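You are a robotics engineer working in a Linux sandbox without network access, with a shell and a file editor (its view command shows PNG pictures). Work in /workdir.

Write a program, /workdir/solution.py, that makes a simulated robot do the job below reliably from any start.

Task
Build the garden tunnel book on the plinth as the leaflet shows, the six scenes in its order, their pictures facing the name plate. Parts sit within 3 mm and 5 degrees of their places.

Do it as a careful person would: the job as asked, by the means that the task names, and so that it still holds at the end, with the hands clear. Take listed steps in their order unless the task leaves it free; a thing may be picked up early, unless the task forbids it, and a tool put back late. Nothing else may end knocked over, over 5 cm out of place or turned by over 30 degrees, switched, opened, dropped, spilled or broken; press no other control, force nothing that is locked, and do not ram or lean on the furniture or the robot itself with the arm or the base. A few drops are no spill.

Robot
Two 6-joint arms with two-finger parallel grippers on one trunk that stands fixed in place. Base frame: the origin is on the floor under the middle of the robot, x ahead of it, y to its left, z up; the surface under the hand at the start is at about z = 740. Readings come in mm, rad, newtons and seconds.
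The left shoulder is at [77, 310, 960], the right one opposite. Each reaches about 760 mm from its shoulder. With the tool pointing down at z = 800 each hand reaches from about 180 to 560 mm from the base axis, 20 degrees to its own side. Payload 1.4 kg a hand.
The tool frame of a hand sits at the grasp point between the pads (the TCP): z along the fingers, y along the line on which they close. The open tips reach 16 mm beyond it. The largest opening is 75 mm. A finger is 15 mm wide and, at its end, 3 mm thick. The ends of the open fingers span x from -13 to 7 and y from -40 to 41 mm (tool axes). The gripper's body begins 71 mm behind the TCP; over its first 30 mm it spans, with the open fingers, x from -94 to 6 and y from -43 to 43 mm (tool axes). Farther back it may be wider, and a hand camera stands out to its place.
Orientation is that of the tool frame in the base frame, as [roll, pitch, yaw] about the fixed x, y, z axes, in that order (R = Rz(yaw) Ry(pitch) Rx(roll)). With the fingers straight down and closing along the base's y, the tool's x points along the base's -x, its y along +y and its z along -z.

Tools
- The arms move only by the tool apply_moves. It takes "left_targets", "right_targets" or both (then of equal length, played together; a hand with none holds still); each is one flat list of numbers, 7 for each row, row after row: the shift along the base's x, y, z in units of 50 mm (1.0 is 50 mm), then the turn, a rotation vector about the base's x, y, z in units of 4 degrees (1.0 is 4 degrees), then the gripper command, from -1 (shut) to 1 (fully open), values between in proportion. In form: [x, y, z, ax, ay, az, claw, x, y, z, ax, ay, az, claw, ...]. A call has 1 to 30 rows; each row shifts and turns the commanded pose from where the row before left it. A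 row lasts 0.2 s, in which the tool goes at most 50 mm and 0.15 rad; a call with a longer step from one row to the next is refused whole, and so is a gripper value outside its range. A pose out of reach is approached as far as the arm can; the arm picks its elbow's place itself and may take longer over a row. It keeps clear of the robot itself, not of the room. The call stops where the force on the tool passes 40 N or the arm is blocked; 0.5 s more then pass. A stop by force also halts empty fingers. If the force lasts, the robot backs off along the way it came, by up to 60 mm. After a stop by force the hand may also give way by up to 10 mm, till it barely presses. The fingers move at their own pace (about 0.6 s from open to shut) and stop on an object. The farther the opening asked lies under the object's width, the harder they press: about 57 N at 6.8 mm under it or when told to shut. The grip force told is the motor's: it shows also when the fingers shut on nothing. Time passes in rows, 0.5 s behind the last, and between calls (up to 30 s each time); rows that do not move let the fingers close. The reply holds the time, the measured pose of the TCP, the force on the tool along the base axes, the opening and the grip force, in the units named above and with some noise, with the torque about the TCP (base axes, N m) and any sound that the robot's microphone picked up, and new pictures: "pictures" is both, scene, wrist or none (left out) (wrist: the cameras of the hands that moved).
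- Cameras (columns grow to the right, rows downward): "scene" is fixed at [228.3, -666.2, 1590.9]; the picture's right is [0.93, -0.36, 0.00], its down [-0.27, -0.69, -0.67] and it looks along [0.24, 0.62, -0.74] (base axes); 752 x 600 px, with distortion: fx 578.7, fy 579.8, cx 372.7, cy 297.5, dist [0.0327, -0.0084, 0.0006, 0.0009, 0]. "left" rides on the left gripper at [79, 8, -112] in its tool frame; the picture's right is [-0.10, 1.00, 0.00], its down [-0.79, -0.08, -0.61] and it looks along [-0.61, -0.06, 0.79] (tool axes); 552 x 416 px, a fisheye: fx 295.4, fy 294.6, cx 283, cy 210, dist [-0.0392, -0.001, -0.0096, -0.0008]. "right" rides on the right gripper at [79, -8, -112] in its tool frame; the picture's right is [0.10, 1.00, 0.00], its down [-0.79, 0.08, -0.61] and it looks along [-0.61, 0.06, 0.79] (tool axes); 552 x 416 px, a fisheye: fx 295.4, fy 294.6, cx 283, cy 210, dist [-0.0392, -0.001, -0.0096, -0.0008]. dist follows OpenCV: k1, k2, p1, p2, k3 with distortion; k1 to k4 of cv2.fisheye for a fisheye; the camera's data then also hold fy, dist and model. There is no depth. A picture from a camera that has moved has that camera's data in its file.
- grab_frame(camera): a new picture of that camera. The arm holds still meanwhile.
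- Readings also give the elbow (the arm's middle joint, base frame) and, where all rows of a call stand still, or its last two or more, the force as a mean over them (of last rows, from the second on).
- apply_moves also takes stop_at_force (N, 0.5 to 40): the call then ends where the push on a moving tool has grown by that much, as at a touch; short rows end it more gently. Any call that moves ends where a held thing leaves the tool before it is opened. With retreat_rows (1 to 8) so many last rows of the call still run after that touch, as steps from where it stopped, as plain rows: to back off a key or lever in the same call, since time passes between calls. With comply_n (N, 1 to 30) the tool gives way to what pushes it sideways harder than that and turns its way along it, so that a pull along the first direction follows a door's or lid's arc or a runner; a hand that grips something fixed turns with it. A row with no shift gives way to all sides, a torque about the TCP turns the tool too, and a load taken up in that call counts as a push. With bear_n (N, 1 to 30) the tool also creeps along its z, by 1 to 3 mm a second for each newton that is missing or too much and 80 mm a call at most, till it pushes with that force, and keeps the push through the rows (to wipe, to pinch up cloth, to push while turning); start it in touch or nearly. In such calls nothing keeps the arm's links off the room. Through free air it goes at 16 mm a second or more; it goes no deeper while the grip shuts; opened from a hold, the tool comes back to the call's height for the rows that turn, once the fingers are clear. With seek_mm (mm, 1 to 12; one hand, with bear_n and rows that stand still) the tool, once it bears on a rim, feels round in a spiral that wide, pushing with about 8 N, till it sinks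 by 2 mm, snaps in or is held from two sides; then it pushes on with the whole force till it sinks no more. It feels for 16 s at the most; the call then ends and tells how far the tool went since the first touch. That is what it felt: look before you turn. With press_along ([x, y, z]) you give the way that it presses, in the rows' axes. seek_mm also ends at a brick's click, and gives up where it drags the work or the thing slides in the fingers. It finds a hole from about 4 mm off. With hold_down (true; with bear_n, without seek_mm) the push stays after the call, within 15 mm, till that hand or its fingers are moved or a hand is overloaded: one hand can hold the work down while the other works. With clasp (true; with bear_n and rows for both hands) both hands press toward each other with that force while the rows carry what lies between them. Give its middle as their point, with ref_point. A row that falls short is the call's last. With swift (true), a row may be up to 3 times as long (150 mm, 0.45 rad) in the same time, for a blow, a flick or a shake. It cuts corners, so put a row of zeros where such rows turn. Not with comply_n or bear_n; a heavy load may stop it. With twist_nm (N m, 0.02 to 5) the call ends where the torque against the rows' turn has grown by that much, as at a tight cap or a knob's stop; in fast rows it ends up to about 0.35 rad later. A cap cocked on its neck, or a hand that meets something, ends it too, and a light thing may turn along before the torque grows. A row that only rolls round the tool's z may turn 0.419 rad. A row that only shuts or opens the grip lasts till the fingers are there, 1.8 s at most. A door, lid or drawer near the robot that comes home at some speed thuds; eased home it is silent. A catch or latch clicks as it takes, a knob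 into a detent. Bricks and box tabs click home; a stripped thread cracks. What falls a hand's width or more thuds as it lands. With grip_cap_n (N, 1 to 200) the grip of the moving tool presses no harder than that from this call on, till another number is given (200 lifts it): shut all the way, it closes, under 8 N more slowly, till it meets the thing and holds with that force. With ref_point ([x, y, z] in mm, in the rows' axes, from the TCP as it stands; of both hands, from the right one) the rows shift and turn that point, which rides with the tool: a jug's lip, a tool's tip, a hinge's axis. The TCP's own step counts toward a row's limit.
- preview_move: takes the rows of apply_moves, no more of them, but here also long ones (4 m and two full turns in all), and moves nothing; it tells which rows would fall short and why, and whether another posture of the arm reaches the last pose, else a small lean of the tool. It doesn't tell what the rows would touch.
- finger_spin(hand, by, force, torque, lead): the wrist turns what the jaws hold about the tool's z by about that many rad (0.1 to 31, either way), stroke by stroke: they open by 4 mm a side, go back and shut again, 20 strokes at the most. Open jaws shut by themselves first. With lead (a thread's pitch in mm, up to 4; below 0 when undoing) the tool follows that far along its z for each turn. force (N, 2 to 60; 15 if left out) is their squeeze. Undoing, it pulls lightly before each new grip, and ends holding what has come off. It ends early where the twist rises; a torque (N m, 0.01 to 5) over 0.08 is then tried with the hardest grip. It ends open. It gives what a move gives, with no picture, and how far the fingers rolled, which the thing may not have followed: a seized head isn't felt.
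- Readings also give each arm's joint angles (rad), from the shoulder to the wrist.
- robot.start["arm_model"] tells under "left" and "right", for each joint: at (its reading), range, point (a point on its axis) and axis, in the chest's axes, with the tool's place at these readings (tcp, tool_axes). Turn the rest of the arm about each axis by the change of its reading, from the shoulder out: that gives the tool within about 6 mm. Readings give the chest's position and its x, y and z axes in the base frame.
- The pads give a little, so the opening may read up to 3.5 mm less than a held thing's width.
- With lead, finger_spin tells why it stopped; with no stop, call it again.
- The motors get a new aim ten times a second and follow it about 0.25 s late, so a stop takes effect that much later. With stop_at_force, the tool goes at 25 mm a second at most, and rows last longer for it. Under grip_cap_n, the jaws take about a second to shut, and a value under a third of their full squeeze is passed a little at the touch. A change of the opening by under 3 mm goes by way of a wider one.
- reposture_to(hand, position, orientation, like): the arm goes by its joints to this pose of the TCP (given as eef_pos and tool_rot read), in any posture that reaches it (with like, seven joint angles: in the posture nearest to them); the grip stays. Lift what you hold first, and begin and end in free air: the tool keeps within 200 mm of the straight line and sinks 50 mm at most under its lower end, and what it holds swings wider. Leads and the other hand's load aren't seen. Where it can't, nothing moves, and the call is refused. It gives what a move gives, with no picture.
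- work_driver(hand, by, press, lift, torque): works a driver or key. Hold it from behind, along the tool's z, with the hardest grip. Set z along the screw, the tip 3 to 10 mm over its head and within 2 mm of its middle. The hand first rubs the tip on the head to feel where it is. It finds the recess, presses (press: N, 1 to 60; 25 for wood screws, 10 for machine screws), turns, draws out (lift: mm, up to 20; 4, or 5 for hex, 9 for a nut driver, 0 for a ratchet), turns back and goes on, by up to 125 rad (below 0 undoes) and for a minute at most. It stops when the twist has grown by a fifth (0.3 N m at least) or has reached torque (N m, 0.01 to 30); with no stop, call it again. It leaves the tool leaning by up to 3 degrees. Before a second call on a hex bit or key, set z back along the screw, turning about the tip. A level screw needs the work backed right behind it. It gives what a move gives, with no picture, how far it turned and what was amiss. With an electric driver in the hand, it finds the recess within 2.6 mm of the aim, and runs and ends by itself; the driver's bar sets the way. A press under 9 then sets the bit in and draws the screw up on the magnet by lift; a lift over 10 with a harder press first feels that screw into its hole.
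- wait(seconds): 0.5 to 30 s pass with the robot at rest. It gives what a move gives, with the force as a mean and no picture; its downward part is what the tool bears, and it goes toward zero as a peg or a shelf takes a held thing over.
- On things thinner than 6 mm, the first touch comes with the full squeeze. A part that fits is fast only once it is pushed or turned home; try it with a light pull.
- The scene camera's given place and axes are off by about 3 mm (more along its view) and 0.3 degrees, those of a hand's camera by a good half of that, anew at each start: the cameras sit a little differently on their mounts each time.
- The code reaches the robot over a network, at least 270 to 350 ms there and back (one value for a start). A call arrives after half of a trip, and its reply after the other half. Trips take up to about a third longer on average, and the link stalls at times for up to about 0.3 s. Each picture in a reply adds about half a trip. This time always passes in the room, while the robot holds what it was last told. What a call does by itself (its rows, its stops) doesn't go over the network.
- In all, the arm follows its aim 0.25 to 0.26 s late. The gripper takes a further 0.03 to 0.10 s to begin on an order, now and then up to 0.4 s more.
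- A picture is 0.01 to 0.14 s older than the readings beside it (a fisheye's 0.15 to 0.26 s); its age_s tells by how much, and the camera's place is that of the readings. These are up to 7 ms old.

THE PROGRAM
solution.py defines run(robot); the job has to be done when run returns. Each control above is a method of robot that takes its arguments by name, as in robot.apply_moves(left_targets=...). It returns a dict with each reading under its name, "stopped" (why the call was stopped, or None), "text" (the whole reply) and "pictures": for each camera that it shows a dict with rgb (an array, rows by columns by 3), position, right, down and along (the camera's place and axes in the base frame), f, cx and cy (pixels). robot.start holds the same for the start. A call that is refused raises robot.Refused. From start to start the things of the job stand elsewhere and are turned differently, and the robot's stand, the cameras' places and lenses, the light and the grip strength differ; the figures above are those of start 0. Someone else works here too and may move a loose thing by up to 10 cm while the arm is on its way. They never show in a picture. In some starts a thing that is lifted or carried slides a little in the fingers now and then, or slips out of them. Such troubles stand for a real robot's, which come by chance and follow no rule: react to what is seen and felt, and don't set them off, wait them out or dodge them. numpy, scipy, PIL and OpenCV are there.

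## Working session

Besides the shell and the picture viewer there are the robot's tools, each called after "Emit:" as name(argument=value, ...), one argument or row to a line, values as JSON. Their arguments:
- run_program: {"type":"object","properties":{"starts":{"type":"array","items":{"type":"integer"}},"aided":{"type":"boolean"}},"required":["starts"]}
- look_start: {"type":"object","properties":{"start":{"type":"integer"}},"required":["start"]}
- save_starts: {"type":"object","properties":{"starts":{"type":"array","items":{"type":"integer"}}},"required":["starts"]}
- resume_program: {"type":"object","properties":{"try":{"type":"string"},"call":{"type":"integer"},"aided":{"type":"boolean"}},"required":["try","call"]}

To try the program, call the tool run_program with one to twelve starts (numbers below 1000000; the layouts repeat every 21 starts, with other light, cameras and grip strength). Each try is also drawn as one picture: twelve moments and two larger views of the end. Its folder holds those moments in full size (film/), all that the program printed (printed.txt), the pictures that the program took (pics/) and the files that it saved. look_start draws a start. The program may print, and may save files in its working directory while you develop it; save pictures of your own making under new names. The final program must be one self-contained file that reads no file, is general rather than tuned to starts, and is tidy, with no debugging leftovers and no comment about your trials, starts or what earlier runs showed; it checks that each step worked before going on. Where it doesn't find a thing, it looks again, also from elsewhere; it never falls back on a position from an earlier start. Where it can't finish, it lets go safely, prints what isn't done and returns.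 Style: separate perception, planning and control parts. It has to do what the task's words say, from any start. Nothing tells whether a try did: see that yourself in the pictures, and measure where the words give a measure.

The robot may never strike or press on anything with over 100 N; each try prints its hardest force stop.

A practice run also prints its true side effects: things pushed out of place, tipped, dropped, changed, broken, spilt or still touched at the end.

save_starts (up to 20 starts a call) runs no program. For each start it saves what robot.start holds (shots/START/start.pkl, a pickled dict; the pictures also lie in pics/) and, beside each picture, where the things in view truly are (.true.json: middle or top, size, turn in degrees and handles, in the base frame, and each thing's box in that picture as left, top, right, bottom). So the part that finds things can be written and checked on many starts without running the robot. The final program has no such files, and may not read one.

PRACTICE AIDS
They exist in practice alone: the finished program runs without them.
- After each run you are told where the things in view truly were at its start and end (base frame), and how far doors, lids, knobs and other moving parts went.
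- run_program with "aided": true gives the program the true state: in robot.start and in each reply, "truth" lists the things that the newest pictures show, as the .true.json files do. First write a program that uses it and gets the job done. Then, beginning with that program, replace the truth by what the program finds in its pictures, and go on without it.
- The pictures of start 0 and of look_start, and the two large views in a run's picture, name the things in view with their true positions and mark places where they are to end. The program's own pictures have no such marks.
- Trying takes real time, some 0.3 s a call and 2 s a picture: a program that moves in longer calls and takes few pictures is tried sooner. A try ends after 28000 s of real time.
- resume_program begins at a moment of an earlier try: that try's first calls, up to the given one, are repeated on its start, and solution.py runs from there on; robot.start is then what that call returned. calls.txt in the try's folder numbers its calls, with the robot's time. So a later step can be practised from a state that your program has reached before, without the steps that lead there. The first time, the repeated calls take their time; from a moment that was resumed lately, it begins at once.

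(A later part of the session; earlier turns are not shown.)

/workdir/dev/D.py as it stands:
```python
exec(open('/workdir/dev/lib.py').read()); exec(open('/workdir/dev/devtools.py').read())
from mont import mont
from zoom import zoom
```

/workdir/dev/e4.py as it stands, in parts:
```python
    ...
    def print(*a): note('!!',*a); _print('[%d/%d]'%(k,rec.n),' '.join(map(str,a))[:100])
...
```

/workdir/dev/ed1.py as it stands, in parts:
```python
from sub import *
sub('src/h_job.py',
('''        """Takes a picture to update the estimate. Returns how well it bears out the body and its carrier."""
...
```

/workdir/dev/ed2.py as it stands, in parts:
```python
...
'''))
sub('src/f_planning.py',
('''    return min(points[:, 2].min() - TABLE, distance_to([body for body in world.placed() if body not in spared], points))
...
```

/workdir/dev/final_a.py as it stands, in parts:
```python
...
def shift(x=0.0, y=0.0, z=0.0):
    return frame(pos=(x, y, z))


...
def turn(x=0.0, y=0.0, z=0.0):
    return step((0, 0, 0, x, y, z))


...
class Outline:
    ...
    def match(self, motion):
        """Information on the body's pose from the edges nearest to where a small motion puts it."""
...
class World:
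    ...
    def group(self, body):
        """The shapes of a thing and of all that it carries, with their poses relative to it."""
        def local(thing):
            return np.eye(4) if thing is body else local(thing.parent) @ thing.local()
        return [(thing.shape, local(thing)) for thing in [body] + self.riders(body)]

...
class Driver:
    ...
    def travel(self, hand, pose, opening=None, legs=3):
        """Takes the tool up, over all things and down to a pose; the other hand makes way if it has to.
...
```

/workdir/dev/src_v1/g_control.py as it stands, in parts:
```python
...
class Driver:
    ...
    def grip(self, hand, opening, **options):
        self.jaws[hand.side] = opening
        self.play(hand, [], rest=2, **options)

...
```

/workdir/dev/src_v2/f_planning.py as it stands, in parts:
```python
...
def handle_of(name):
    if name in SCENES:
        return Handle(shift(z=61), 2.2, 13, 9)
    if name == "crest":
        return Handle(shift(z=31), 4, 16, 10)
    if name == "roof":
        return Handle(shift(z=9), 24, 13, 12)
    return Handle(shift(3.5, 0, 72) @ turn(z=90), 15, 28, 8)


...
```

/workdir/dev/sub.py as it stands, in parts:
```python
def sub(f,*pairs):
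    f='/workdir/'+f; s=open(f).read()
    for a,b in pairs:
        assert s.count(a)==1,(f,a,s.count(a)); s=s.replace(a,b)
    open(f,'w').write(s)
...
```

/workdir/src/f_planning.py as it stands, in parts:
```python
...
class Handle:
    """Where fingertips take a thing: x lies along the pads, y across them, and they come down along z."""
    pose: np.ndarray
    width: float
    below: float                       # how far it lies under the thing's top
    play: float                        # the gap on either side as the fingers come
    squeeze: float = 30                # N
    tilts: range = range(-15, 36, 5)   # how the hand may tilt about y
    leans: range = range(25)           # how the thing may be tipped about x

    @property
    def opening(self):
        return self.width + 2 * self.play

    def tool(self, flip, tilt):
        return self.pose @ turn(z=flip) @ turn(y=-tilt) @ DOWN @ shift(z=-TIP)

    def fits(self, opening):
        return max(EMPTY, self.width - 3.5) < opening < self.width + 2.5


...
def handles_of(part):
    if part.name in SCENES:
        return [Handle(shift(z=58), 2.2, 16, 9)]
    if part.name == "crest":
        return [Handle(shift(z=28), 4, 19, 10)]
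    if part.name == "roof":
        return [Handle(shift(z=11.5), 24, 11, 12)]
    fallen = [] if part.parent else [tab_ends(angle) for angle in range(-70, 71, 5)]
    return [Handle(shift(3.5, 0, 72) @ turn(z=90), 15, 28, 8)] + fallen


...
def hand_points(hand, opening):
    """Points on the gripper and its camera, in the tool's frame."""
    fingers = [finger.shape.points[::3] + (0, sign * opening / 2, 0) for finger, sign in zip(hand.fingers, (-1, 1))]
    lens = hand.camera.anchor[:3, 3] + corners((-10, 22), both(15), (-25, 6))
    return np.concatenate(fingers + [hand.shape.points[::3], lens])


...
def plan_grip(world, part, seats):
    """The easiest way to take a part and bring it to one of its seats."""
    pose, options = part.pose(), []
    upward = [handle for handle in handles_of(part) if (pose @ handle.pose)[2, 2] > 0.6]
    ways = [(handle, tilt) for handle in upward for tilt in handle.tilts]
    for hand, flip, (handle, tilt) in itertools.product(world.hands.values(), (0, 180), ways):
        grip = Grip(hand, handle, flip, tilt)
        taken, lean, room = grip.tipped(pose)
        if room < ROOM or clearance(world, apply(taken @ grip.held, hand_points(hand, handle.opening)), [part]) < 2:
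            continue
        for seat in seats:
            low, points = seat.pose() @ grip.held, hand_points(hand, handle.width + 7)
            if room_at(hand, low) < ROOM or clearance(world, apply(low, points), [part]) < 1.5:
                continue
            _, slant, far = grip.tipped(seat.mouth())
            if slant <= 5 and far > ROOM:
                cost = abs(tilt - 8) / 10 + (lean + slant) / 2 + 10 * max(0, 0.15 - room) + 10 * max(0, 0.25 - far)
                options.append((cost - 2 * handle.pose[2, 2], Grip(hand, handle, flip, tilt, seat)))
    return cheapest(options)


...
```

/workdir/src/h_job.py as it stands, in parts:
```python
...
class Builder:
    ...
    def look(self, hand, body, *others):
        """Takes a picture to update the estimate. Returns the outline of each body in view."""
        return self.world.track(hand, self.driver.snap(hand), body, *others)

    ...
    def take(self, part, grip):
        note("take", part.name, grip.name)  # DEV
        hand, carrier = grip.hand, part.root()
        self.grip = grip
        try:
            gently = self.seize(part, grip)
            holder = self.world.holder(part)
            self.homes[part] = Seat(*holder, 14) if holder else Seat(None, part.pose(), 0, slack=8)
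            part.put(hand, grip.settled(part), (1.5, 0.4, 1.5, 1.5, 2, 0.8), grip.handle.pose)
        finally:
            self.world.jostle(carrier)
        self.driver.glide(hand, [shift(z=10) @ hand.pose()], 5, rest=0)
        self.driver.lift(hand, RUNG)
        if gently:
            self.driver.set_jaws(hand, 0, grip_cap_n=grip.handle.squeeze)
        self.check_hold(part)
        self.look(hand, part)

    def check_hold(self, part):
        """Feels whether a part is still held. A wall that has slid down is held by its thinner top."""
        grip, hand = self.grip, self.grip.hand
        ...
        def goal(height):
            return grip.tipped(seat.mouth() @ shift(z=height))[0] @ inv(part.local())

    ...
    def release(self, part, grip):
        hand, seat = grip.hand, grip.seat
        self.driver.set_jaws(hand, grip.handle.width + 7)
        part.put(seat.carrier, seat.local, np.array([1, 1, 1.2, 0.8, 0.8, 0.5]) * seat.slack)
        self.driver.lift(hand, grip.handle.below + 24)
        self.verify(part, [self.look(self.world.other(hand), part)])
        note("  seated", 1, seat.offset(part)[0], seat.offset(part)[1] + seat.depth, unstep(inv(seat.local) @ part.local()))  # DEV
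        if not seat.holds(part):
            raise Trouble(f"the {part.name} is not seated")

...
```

View /workdir/dev/v/a.png

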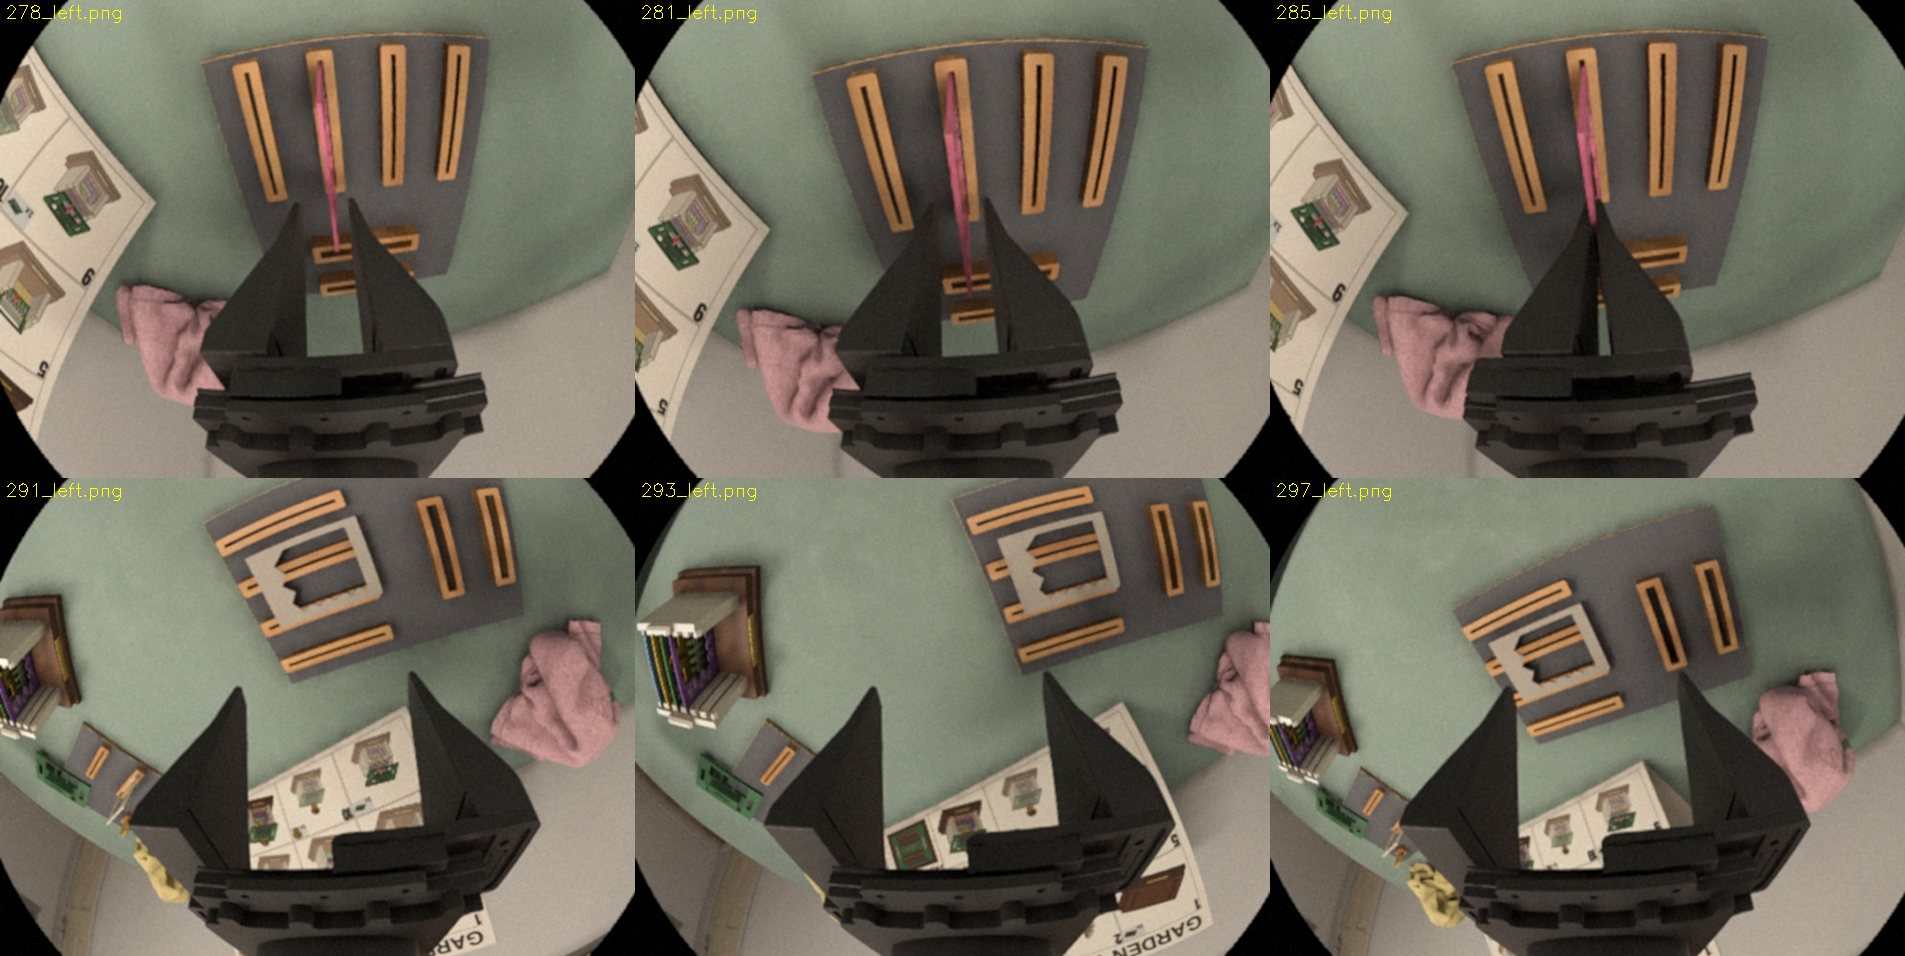

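```bash
cd /workdir; cat > dev/t54.py <<'E'
import re,glob,collections,numpy as np
np.set_printoptions(precision=1,suppress=True,linewidth=200)
seqs=[]
for f in sorted(glob.glob('/workdir/runs/01[56]_*/notes.txt')+glob.glob('/workdir/runs/02[0467]_*/notes.txt')):
    for l in open(f):
        if l.startswith('take '):
            m=re.match(r'take (.*?) (left|right) flip (\d+) tilt (-?\d+)',l); cur=dict(f=f[14:26],name=m.group(1),side=m.group(2),flip=int(m.group(3)),off=[],hand=[],msg=[]); seqs.append(cur)
        if l.startswith('  offset'):
            a=re.findall(r'\[(.*?)\]',l); cur['off'].append(np.array(a[0].split(),float))
            if len(a)>1: cur['hand'].append(np.array(a[1].split(),float))
        if l.startswith('!!') and seqs: seqs[-1]['msg'].append(l[3:60].strip())
if __name__=='__main__':
    for s in seqs:
        if 'wall' in s['name'] and s['f'][:3] in('024','026'): print(s['f'],s['name'][0],s['flip'],' '.join('(%.1f %.1f %.1f)'%tuple(o[:3]) for o in s['off'][:5]))
    D=collections.defaultdict(list)
    for s in seqs:
        if s['hand']:
            h=np.array(s['hand']); k='card' if s['name'] not in('roof','crest','first wall','second wall') else s['name'][-4:]
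            D[k].append((h[:,2].min(),np.abs(h[:,0]).max(),np.abs(h[:,4]).max()))
    for k,v in D.items():
        v=np.array(v); print(k,len(v),'down',np.sort(v[:,0])[:10],'x',np.sort(v[:,1])[::-1][:6],'rot',np.sort(v[:,2])[::-1][:6])
E
python dev/t54.py | cut -c1-200
```

```text
024_start110 f 0 (-0.9 1.4 12.6) (0.0 1.8 4.7) (0.2 0.2 2.5) (-0.3 -0.3 -10.4) (-0.4 0.1 -13.9)
024_start110 s 0 (0.4 -2.6 16.0) (0.1 -0.7 5.2) (0.4 -0.1 3.1) (0.2 0.4 -10.4) (0.6 0.1 -13.7)
024_start111 f 0 (1.6 -0.4 18.2) (-0.2 0.3 6.9) (0.2 0.7 2.7) (-0.1 0.3 -11.8) (-0.1 0.4 -13.6)
024_start111 s 0 (-0.1 -0.2 17.3) (2.0 -0.3 3.0) (0.3 0.2 2.3) (-2.2 0.5 -0.7) (0.1 0.2 16.7)
024_start112 f 0 (1.1 -0.0 17.0) (0.4 0.5 5.6) (-0.2 1.1 2.2) (0.3 0.5 -11.3) (0.6 0.5 -13.8)
024_start112 s 0 (1.2 -1.6 14.1) (0.4 -0.6 5.4) (1.2 -0.7 0.6) (-0.7 -0.7 2.2) (-0.1 0.3 -7.9)
024_start113 f 0 (-1.4 -0.9 15.6) (-0.1 -0.8 6.2) (0.3 -0.3 3.2) (0.0 -0.2 -11.6) (0.1 -0.1 -13.6)
024_start113 s 0 (-0.4 0.0 12.8) (-0.2 0.1 7.2) (0.7 -0.1 0.5) (-0.1 -0.2 -10.6) (-0.2 -0.4 -13.1)
024_start114 f 0 (-2.7 2.3 14.2) (1.7 2.4 4.0) (0.7 0.0 2.2) (-0.2 0.3 -10.5) (-0.1 0.4 -13.5)
024_start114 s 0 (0.6 0.6 18.2) (-0.3 0.7 3.0) (0.1 -0.5 -10.5) (-0.1 -0.5 -12.4)
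024_start115 f 0 (-0.8 -1.7 19.8) (2.5 -0.1 5.1) (-0.1 -0.0 1.5) (0.3 -0.0 -9.7) (0.3 -0.1 -13.8)
024_start115 s 0 (0.7 -1.9 16.9) (-0.6 -1.5 8.0) (0.9 0.3 0.3) (0.1 0.3 -8.4) (-0.2 0.4 -14.0)
024_start116 f 0 (2.4 -2.7 16.5) (-1.7 -1.3 4.5) (0.3 -1.0 2.2) (-0.3 0.6 -8.6) (-0.3 0.8 -14.0)
024_start116 s 0 (-0.9 -1.1 15.7) (1.4 -0.2 5.2) (-0.1 0.2 2.6) (0.2 0.3 -10.4) (0.0 -0.2 -13.3)
024_start117 f 0 (0.1 -0.1 17.4) (0.9 -0.0 5.8) (0.2 0.5 2.5) (-0.0 0.6 -9.8) (0.2 0.5 -13.9)
024_start117 s 0 (2.1 4.1 14.3) (-0.9 0.4 7.5) (-0.3 0.4 2.6) (-0.1 -0.0 -11.1) (0.1 0.2 -14.0)
024_start118 f 0 (1.1 -1.1 15.6) (0.2 -0.9 5.3) (0.9 -0.1 2.3) (-0.1 0.0 -9.5) (-0.2 0.3 -13.9)
024_start118 s 0 (0.3 -1.9 17.2) (-0.1 0.1 6.0) (0.8 0.1 2.4) (-0.2 0.4 -10.8) (-0.1 0.3 -13.1)
024_start119 f 0 (3.8 -1.0 17.6) (-0.0 3.1 6.3) (-0.6 1.9 1.7) (-0.5 0.5 1.8) (0.3 -0.2 -9.4)
024_start119 s 0 (2.5 -1.0 15.5) (0.9 0.4 4.6) (-0.2 -0.0 -9.0) (-0.5 0.3 -13.8)
024_start120 f 0 (-0.7 0.8 10.4) (-1.2 -1.2 6.8) (-0.7 0.3 2.5) (0.2 0.2 -10.6) (0.2 0.4 -14.2)
024_start120 s 0 (0.2 0.1 13.6) (-0.8 2.3 5.9) (0.6 0.7 2.8) (0.1 0.3 -9.6) (0.2 -0.0 -13.9)
024_start121 f 0 (2.0 -0.3 15.1) (-0.1 0.8 5.2) (-0.3 0.6 3.7) (-0.4 0.1 -10.4) (-0.4 0.1 -14.0)
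024_start121 s 0 (1.3 2.0 17.9) (-0.4 1.6 4.5) (-0.1 0.4 2.2) (-0.1 0.1 -10.1) (0.0 -0.4 -13.7)
026_start122 f 0 (2.6 1.1 14.1) (0.4 0.9 6.2) (-1.2 -0.6 2.7) (-0.5 -0.2 -10.9) (-0.4 -0.1 -13.9)
026_start122 s 0 (2.9 -2.5 18.1) (-4.6 0.1 2.8) (1.5 1.0 4.2) (-1.5 1.5 1.7) (1.6 1.4 4.0)
026_start123 f 0 
026_start124 f 0 (2.0 -0.2 16.1) (0.1 -0.0 6.0) (-0.5 -0.0 3.1) (-0.2 0.1 -10.6) (-0.2 0.4 -14.0)
026_start124 s 0 (-0.7 0.8 16.5) (-0.6 0.8 6.4) (0.5 0.6 2.3) (0.2 -0.3 -11.2) (0.1 -0.2 -13.3)
026_start125 f 0 (-0.4 -2.6 15.9) (1.2 0.5 5.7) (-0.1 0.4 2.8) (0.1 0.5 -11.4) (0.2 0.5 -13.7)
026_start125 s 0 (-1.3 -1.1 14.3) (0.7 -1.3 6.8) (0.2 -1.7 4.8) (0.6 0.0 1.5) (0.1 0.2 -12.7)
026_start126 f 0 (0.5 -0.4 14.8) (0.1 -0.5 6.8) (0.6 -1.5 -1.5) (-0.3 -0.4 2.5) (0.1 0.1 -7.3)
026_start126 s 0 (1.0 -3.4 16.9) (0.7 -0.5 5.8) (-0.5 1.2 1.8) (0.3 -0.1 -9.5) (0.1 -0.2 -13.5)
026_start127 f 0 (-2.4 -0.9 17.0) (-1.2 -0.4 4.8) (0.4 0.4 -11.3) (0.4 0.4 -13.5)
026_start127 s 0 (1.1 -0.5 15.7) (1.1 -0.3 3.3) (-0.3 0.6 -7.9) (-0.4 0.3 -14.2)
026_start128 f 0 (-1.3 -0.3 18.5) (0.5 0.7 5.5) (-0.1 0.8 2.2) (0.1 0.5 -11.6) (0.0 0.5 -13.8)
026_start128 s 0 (-0.1 0.2 15.9) (-1.1 0.2 5.6) (1.7 -0.2 -0.0) (0.4 -0.4 0.8) (0.2 -0.5 -8.6)
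026_start129 f 0 (0.5 -2.2 12.6) (-0.2 -0.6 5.2) (0.4 0.1 2.4) (-0.1 0.2 -10.0) (-0.2 0.5 -14.0)
026_start129 s 0 (-1.7 -4.9 19.1) (0.7 -0.3 4.0) (2.1 0.3 -0.9) (-0.9 -0.5 15.4) (-0.1 -0.6 5.2)
026_start130 f 0 (1.5 2.8 19.2) (0.6 0.7 4.2) (-0.0 -0.1 -12.4) (-0.1 -0.2 -13.9)
026_start130 s 0 (2.2 -0.4 16.4) (-0.2 1.1 5.0) (-0.3 0.0 -10.5) (-0.2 0.0 -13.4)
026_start131 f 0 (-1.9 -0.1 16.5) (0.5 -0.1 6.0) (0.5 -0.8 2.0) (-0.0 -0.4 -10.7) (-0.2 -0.1 -14.0)
026_start131 s 0 (-0.3 0.2 16.4) (-0.2 0.8 5.6) (-0.8 1.0 1.6) (0.4 0.3 -10.8) (0.5 0.3 -13.4)
026_start132 f 0 (-0.5 -2.3 15.0) (-0.6 0.3 5.8) (-0.2 1.2 3.0) (0.5 0.5 -10.9) (0.4 0.5 -13.5)
026_start132 s 0 (2.1 -0.6 17.9) (-0.5 0.3 5.5) (-0.1 0.4 2.3) (0.3 -0.4 -12.2) (0.2 -0.2 -13.9)
026_start133 f 0 (0.4 -2.9 13.2) (1.9 -2.1 6.8) (1.7 0.7 3.9) (-0.1 0.6 2.1) (0.1 0.6 -10.7)
026_start133 s 0 (0.2 -0.8 16.3) (0.8 0.2 4.3) (-0.0 0.3 -8.6) (-0.1 0.5 -13.9)
wall 100 down [-10.   -8.   -4.5  -3.5  -3.3  -2.2  -2.2  -2.   -2.   -1.9] x [2.4 2.3 2.2 2.2 2.2 2.1] rot [4.3 3.5 3.4 3.3 3.3 3.2]
card 270 down [-6.8 -6.3 -4.9 -4.9 -4.7 -4.3 -4.2 -4.1 -3.5 -3.1] x [2.9 2.8 2.8 2.8 2.8 2.8] rot [2.4 2.  1.7 1.6 1.5 1.4]
roof 43 down [-4.8 -3.7 -0.9 -0.7 -0.7 -0.7 -0.6 -0.6 -0.5 -0.3] x [1.9 1.6 1.5 1.5 1.4 1.3] rot [1.4 0.9 0.7 0.6 0.6 0.5]
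rest 42 down [-10.   -6.6  -4.7  -3.5  -2.6  -2.2  -2.1  -1.8  -1.3  -1.3] x [2.8 2.8 2.7 2.7 2.5 2.3] rot [3.  1.7 1.7 1.6 1.5 1.5]
```

```bash
cd /workdir; grep -H "left the tool\|slipped out\|slid down" runs/01[2-6]*/printed.txt runs/02[1469]*/printed.txt runs/030*/printed.txt | cut -c6-130; for r in $(grep -l "left the tool\|slipped out\|slid down" runs/01[56]*/notes.txt runs/026*/notes.txt); do echo == $r; grep -B7 -m1 "^!! .*\(left the tool\|slipped out\|slid down\)" $r | grep -v "^   look\|second guess" | cut -c1-170; done
```

```text
012_start42/printed.txt:   REPLY l t 65.10 F [1.1 0.  1.6] miss [ -3.4  -3.6 -37.2  -0.7   0.7  -0.1] op 21.80 ['stopped in r
012_start42/printed.txt:the left arm has stopped: stopped in row 3 (left hand): the held thing left the tool; the commanded p
014_start64/printed.txt:   REPLY r t 486.10 F [-2.9 -0.8 -1.7] miss [ 110.3 -195.9   17.4    7.6    3.7   59.6] op 0.00 ['sto
014_start64/printed.txt:the right arm has stopped: stopped in row 9 (right hand): the held thing left the tool; the commanded
014_start64/printed.txt:the roof has slipped out; trying again
014_start64/printed.txt:the roof has slipped out; trying again
014_start64/printed.txt:the roof has slipped out; trying again
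014_start64/printed.txt:the roof has slipped out
015_start84/printed.txt:[11/287] the right arm has stopped: stopped in row 9 (right hand): the held thing left the tool; the 
015_start88/printed.txt:[1/26] the left arm has stopped: stopped in row 9 (left hand): the held thing left the tool; the comm
015_start88/printed.txt:[3/55] the first wall has slipped out; trying again
015_start90/printed.txt:[4/72] the second wall has slipped out; trying again
015_start91/printed.txt:[11/282] the right arm has stopped: stopped in row 9 (right hand): the held thing left the tool; the 
016_start92/printed.txt:[3/41] the first wall has slid down in the fingers
024_start110/printed.txt:[11/302] the roof has slipped out
024_start111/printed.txt:[11/330] the roof has slipped out
024_start112/printed.txt:[11/291] the roof has slipped out
024_start113/printed.txt:[11/299] the roof has slipped out
024_start114/printed.txt:[11/305] the roof has slipped out
024_start114/printed.txt:[11/322] the right arm has stopped: stopped in row 5 (right hand): the held thing left the tool; the
024_start115/printed.txt:[11/310] the roof has slipped out
024_start116/printed.txt:[11/323] the roof has slipped out
024_start117/printed.txt:[11/306] the right arm has stopped: stopped in row 5 (right hand): the held thing left the tool; the
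024_start118/printed.txt:[11/315] the roof has slipped out
024_start119/printed.txt:[11/308] the roof has slipped out
024_start120/printed.txt:[11/303] the roof has slipped out
024_start121/printed.txt:[11/303] the roof has slipped out
026_start123/printed.txt:[3/41] the left arm has stopped: stopped in row 4 (left hand): the held thing left the tool; the com
030_start136/printed.txt:the second wall has slid down in the fingers
030_start136/printed.txt:the right arm has stopped: stopped in row 2 (right hand): the held thing left the tool; the commande
030_start136/printed.txt:the right arm has stopped: stopped in row 2 (right hand): the held thing left the tool; the commande
030_start140/printed.txt:the right arm has stopped: stopped in row 4 (right hand): the held thing left the tool; the commande
030_start141/printed.txt:the left arm has stopped: stopped in row 4 (left hand): the held thing left the tool; the commanded 
== runs/015_start84/notes.txt
   aim [-0.74 -3.29 23.06] lean -6.14 joints [-0.23  0.61  1.77  0.53  1.69  0.85]
   aim [-0.3   0.61 -1.25] lean -6.12 joints [-0.23  0.67  1.78  0.47  1.7   0.86]
   closing lean 0 abs -0.00
   shut 23.50 [-0.42  0.05  1.07  0.45  0.04  0.25]
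   REPLY r t 493.20 F [ 2.  -0.9 -0.4] miss [ 141.6 -330.5   19.     2.6   -4.2  -14.2] op 0.00 ['heard: thud', 'stopped in row 9 (right hand): the held thing left the to
!! the right arm has stopped: stopped in row 9 (right hand): the held thing left the tool; the commanded pose is now the measured one; trying again
== runs/015_start88/notes.txt
   aim [ 0.33  0.38 -0.9 ] lean 0.02 joints [ 0.7   0.78  1.6   0.77  1.56 -1.72]
   closing lean 0 abs 0.00
   shut 16.70 [0.5  0.11 0.6  0.09 0.03 0.13]
   REPLY l t 55.00 F [  3.2  -2.  -11.7] miss [-2.4  0.2 -8.1  0.3  0.3 -0.2] op 16.70 [] None
   drag 128.38 0.58 [ 2.41 -0.17  8.13 -0.31 -0.35  0.23] 16.70
   REPLY l t 57.50 F [-1.5  0.2 -0.6] miss [56.1  5.7  6.9  0.2 -0.9 -0.5] op 0.00 ['stopped in row 9 (left hand): the held thing left the tool; the commanded pose is now
!! the left arm has stopped: stopped in row 9 (left hand): the held thing left the tool; the commanded pose is now the measured one; trying again
== runs/015_start90/notes.txt
   aim [-0.81  0.46 50.47] lean 0.01 joints [-0.27  0.9   0.89  1.17  1.52 -0.24]
   aim [-0.29 -0.01  0.99] lean 0.01 joints [-0.27  0.91  1.06  0.99  1.52 -0.25]
   closing lean 0 abs 0.01
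   shut 14.40 [ 0.01 -0.77 -0.7   0.03 -0.14  0.15]
!! the second wall has slipped out; trying again
== runs/015_start91/notes.txt
   aim [-0.57  0.92 37.76] lean 0.18 joints [ 0.05  0.86  1.26  0.97  1.45 -1.13]
   aim [ 0.84  0.23 -0.47] lean 0.18 joints [ 0.05  0.93  1.29  0.88  1.44 -1.13]
   closing lean 0 abs -0.00
   shut 23.50 [-1.12 -0.43  1.38 -0.18 -0.31  0.1 ]
   REPLY r t 486.10 F [-4.1 -1.5 -1.4] miss [ 159.4 -241.5   20.8    4.1    8.2   93.4] op 0.00 ['heard: thud', 'stopped in row 9 (right hand): the held thing left the to
!! the right arm has stopped: stopped in row 9 (right hand): the held thing left the tool; the commanded pose is now the measured one; trying again
== runs/016_start92/notes.txt
take first wall left flip 0 tilt 10
   aim [-1.54  0.18 49.96] lean 0.04 joints [-0.1   0.96  0.78  1.26  1.54 -0.38]
   aim [ 0.54 -0.33  1.44] lean 0.02 joints [-0.1   1.    0.89  1.12  1.54 -0.39]
   closing lean 0 abs 0.02
   shut 14.50 [-0.69 -0.32  0.29  0.14 -0.05  0.39]
!! the first wall has slid down in the fingers
== runs/026_start123/notes.txt
   aim [ 0.67 -1.51  1.72] lean -0.09 joints [ 0.04  0.94  1.    0.98  1.56 -0.01]
   closing lean 0 abs -0.09
   shut 14.40 [-1.24  0.54  0.66 -0.03  0.1   0.01]
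   REPLY l t 85.90 F [ 0.3 -1.3 -0.2] miss [-2.6  0.8 -0.8 -0.   0.5  0.1] op 0.00 ['heard: thud', 'stopped in row 4 (left hand): the held thing left the tool; the comman
!! the left arm has stopped: stopped in row 4 (left hand): the held thing left the tool; the commanded pose is now the measured one
```

```bash
cd /workdir; cat dev/t16.py; cat dev/R.py
```

```text
exec(open('/workdir/dev/D.py').read())
for k in range(int(sys.argv[1]),int(sys.argv[2])):
  for err in map(float,sys.argv[3:]):
    st,T=shot(k); w=truth_world(st,list(T.values())); P=w.things['plinth']; roof=w.things['roof']; t=time.time(); line='%d %+.0f '%(k,err)
    for H in w.hands.values(): w.state[H.rows[3]]=err
    w.state=w.state.copy()
    for it in range(4):
        if within_reach(w): break
        path=plan_slide(w); dr=distance_to([roof],swept(P,path))
        if dr<8:
            g=plan_grip(w,roof,free_seats(w,roof,path)); line+='roof %s -> %s '%(g.name,unstep(g.seat.local)[[0,1,5]].round()); w.set_down(roof,g.seat.local)
        else:
            g,p=plan_drag(w,path); line+='drag %s n%d; '%(g and g.name,len(p))
            if not g: break
            w.set_down(P,p[-1])
    for n in Builder.ORDER:
        g=plan_grip(w,w.things[n],seats_of(w,n))
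        if not g: line+=n+' NONE; '; break
        M=g.seat.mouth(); v=plan_watch(w,w.other(g.hand),M[:3,3]+(0,0,10),(M@g.handle.pose)[:3,1],[M@shift(z=z)@g.held for z in (-g.seat.depth,40)]); lean=g.tipped(w.things[n].pose())[1]; sl=g.tipped(M)[1]
        line+='%s %s%s%s; '%(n[:3],g.name,' /%d/%d'%(lean,sl) if lean or sl else '','' if v is not None else ' NOVIEW'); w.things[n].put(g.seat.carrier,g.seat.local,np.ones(6))
    print(line.replace('flip ','').replace('tilt ','').replace('left ','L').replace('right ','R'),'%.0fs'%(time.time()-t),flush=True)
exec(open('/workdir/dev/D.py').read())
import os,io,contextlib
def views(run,force=False):
    """replays a run with its own program; one record for each picture"""
    d='/workdir/runs/'+run; L=pickle.load(open(d+'/log.pkl','rb'))
    if force or not os.path.exists(d+'/views.pkl'):
        class Fake:
            Refused=Exception; start=L[0][1]; i=0
            def __getattr__(s,k):
                def f(**kw):
                    s.i+=1; assert L[s.i][1]['call']==k; return L[s.i][1]
                return f
        G={}; exec(open(d+'/solution.py').read(),G); fk=Fake(); VV={}; G['Rec'].save=lambda s:None
        def snapshot(w,H): return dict(cam=H.camera.pose(),tool=H.pose(),poses={b.name:b.pose() for b in w.placed()},held={b.name:b.parent.side for b in w.placed() if hasattr(b.parent,'side')},parents={b.name:getattr(b.parent,'name',None) for b in w.placed()},
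            grip={'%s%d'%(h.side,k):b.pose() for h in w.hands.values() for k,b in enumerate([h]+h.fingers)},errors=w.state[H.rows].copy(),foot=w.state[H.foot.rows].copy(),joints=H.joints.copy())
        def hook(name):
            old=getattr(G['World'],name)
            def f(w,H,pic,*a):
                v=VV.setdefault(fk.i,dict(i=fk.i,n=L[fk.i][1]['n'],tag=L[fk.i][0],side=H.side,before=snapshot(w,H),mask=np.packbits(w.mask(H,pic)))); r=old(w,H,pic,*a); v.update(snapshot(w,H)); return r
            setattr(G['World'],name,f)
        for n in ('survey','track','discover'): hook(n)
        cwd=os.getcwd(); os.makedirs('/tmp/x',exist_ok=True); os.chdir('/tmp/x')
        try:
            with contextlib.redirect_stdout(io.StringIO()): G['run'](fk)
        except Exception as e: print(run,repr(e),fk.i)
        os.chdir(cwd); pickle.dump(list(VV.values()),open(d+'/views.pkl','wb'))
    V=pickle.load(open(d+'/views.pkl','rb'))
    for v in V: v['data']=L[v['i']][1]['pictures'][v['side']]; v['mask']=np.unpackbits(v['mask']).reshape(416,552)>0
    return V,L
SH=all_shapes()
def show(v,before=False,s=2,names=None):
    u=dict(v,**v['before']) if before else v; pic,out=view_outlines(u,SH,names or list(u['poses'])); im=np.ascontiguousarray(draw(pic,out,s)[::-1,::-1]); cv2.putText(im,'%d %s%s'%(v['n'],v['side'],' before'*before),(10,30),0,1,(0,255,255),2); return im
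```

```bash
cd /workdir; cat > dev/ed3.py <<'E'
from sub import *
sub('src/f_planning.py',
('Handle(shift(3.5, 0, 72) @ turn(z=90), 15, 28, 8)','Handle(shift(3.5, 0, 52) @ turn(z=90), 15, 48, 8)'),
('Handle(shift(z=11.5), 24, 11, 12)','Handle(shift(z=9), 24, 13, 12)'))
E
python dev/ed3.py; python dev/build.py; (python dev/t16.py 0 11 0 > dev/v/p1.txt &  python dev/t16.py 11 21 0 > dev/v/p2.txt; wait); cat dev/v/p1.txt dev/v/p2.txt | sed 's/blu.*roo/... roo/' | cut -c1-200
```

```text
0 +0 drag L0 0 n12; fir L0 10; sec L0 10; ... roo R180 10; cre R180 5 /9/0;  9s
1 +0 drag L0 0 n12; fir L0 10; sec L0 15; ... roo R180 10; cre R0 5 /5/0;  9s
2 +0 roof L0 10 -> [320. 240.  37.] drag R0 30 n12; fir L0 10; sec L0 10; ... roo L0 10; cre R180 5 /5/0;  10s
3 +0 drag R180 20 n12; fir L0 10; sec L0 10; ... roo R0 10; cre R180 5 /5/0;  7s
4 +0 drag L0 0 n12; fir L0 10; sec L0 10; ... roo R180 10; cre R180 5 /7/0;  9s
5 +0 drag L0 0 n12; fir L0 10; sec L0 10; ... roo R0 10; cre R0 10 /11/0;  9s
6 +0 drag L180 0 n12; fir L0 10; sec L0 10; ... roo R0 10; cre R0 10 /8/0;  8s
7 +0 drag L180 0 n12; fir L0 10; sec L0 10; ... roo R0 10; cre R180 5 /8/0;  9s
8 +0 drag L180 0 n12; fir L0 10; sec L0 15; ... roo R0 10; cre R0 5 /10/0;  9s
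9 +0 drag L0 0 n12; fir L0 10; sec L0 15; ... roo R0 10; cre R180 5 /7/0;  9s
10 +0 drag L0 0 n12; fir L0 10; sec L0 10; ... roo R0 10; cre R180 5 /5/0;  8s
11 +0 drag L180 10 n12; fir L0 10; sec L0 10; ... roo R0 10; cre R0 5 /7/0;  9s
12 +0 drag L180 0 n12; fir L0 10; sec L0 10; ... roo R180 10; cre R180 5 /10/0;  8s
13 +0 drag L0 0 n12; fir L0 10; sec L0 10; ... roo R180 10; cre R180 5 /8/0;  8s
14 +0 drag L180 0 n12; fir L0 10; sec L0 10; ... roo R0 10; cre R180 10 /7/0;  8s
15 +0 drag L180 0 n12; fir L0 10; sec L0 20; ... roo R180 10; cre R0 10 /11/0;  9s
16 +0 drag L0 0 n12; fir L0 10; sec L0 10; ... roo R180 10; cre R0 10 /7/0;  9s
17 +0 drag L0 0 n12; fir L0 10; sec L0 15; ... roo R0 10; cre R180 5 /8/0;  8s
18 +0 drag R0 0 n12; fir L0 10; sec L0 10; ... roo R180 10; cre R180 5 /11/0;  10s
19 +0 drag L180 0 n12; fir L0 10; sec L0 10; ... roo R0 10; cre R0 5 /6/0;  8s
20 +0 drag L0 0 n12; fir L0 10; sec L0 10; ... roo R0 10; cre R180 5 /7/0;  10s
```

```bash
cd /workdir; cat > dev/ed4.py <<'E'
from sub import *
sub('src/f_planning.py',
('''    squeeze: float = 30                # N
''','''    ease: float = 3.5                  # the same as they leave
    squeeze: float = 30                # N
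'''),
('''    def tool(self, flip, tilt):
''','''    @property
    def parting(self):
        return self.width + 2 * self.ease

    def tool(self, flip, tilt):
'''),
('Handle(shift(3.5, 0, 52) @ turn(z=90), 15, 48, 8)','Handle(shift(3.5, 0, 52) @ turn(z=90), 15, 48, 8, ease=8)'),
('hand_points(hand, handle.width + 7)','hand_points(hand, handle.parting)'))
sub('src/h_job.py',
('grip.handle.width + 7','grip.handle.parting'),
('''            self.check_hold(part)
            driver.travel(hand, goal(14), legs=legs)
''','''            self.check_hold(part)
            if legs > 1 and grip.handle.below > 20:   # it can have slid far without dropping out
                self.look(hand, part)
            driver.travel(hand, goal(14), legs=legs)
'''))
E
python dev/ed4.py; echo "LAST=5" > dev/cfg.py; python dev/build.py dev/devtools.py dev/e4.py dev/cfg.py; python -c "import solution"
```

```text
(no output)
```

Emit:
run_program(
  starts=[136],
)

```text
start 136: the program ran to its end; ended at 196 s after 110 calls; force stops 0; side effects: none; picture: runs/031_start136/film.png
truly, at the start (base frame, mm): weighted plinth middle [428.0, 11.0, 753.0], turned -93.0 degrees; grooved wall middle [536.0, 380.0, 799.0], turned -89.0 degrees; grooved wall middle [536.0, 325.0, 799.0], turned -89.0 degrees; blue sky scene middle [606.0, 210.0, 786.0], turned -89.0 degrees; yellow cottage scene middle [518.0, 209.0, 786.0], turned -89.0 degrees; green fence scene middle [474.0, 208.0, 786.0], turned -89.0 degrees; purple vine scene middle [484.0, -198.0, 786.0], turned -90.0 degrees; pink blossom scene middle [562.0, 209.0, 786.0], turned -89.0 degrees; cream arch scene middle [550.0, -198.0, 786.0], turned -90.0 degrees; pergola roof middle [393.0, -217.0,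 756.0], turned -84.0 degrees; gold crest middle [596.0, -328.0, 772.0], turned -90.0 degrees; board for walls and scenes middle [537.0, 279.0, 751.0], turned -89.0 degrees; board for roof and scenes middle [530.0, -270.0, 750.0], turned -90.0 degrees
truly, at the end (base frame, mm): weighted plinth middle [330.0, 3.0, 753.0], turned -47.0 degrees; grooved wall middle [364.0, -33.0, 802.0], turned 133.0 degrees; grooved wall middle [296.0, 39.0, 802.0], turned -47.0 degrees; blue sky scene middle [606.0, 210.0, 786.0], turned -89.0 degrees; yellow cottage scene middle [518.0, 209.0, 786.0], turned -89.0 degrees; green fence scene middle [474.0, 208.0, 786.0], turned -89.0 degrees; purple vine scene middle [484.0, -198.0, 786.0], turned -90.0 degrees; pink blossom scene middle [562.0, 209.0, 786.0], turned -89.0 degrees; cream arch scene middle [550.0, -198.0, 786.0], turned -90.0 degrees; pergola roof middle [393.0, -217.0, 756.0], turned -84.0 degrees; gold crest middle [596.0, -328.0, 772.0], turned -90.0 degrees; board for roof and scenes middle [530.0, -270.0, 750.0], turned -90.0 degrees; board for walls and scenes middle [537.0, 279.0, 751.0], turned -89.0 degrees; tunnel book leaflet middle [777.0, 55.0, 873.0], turned -95.0 degrees
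[1/25] the left arm has stopped: stopped in row 12 (left hand): the held thing left the tool; the commanded
[1/27] the plinth has been moved
```

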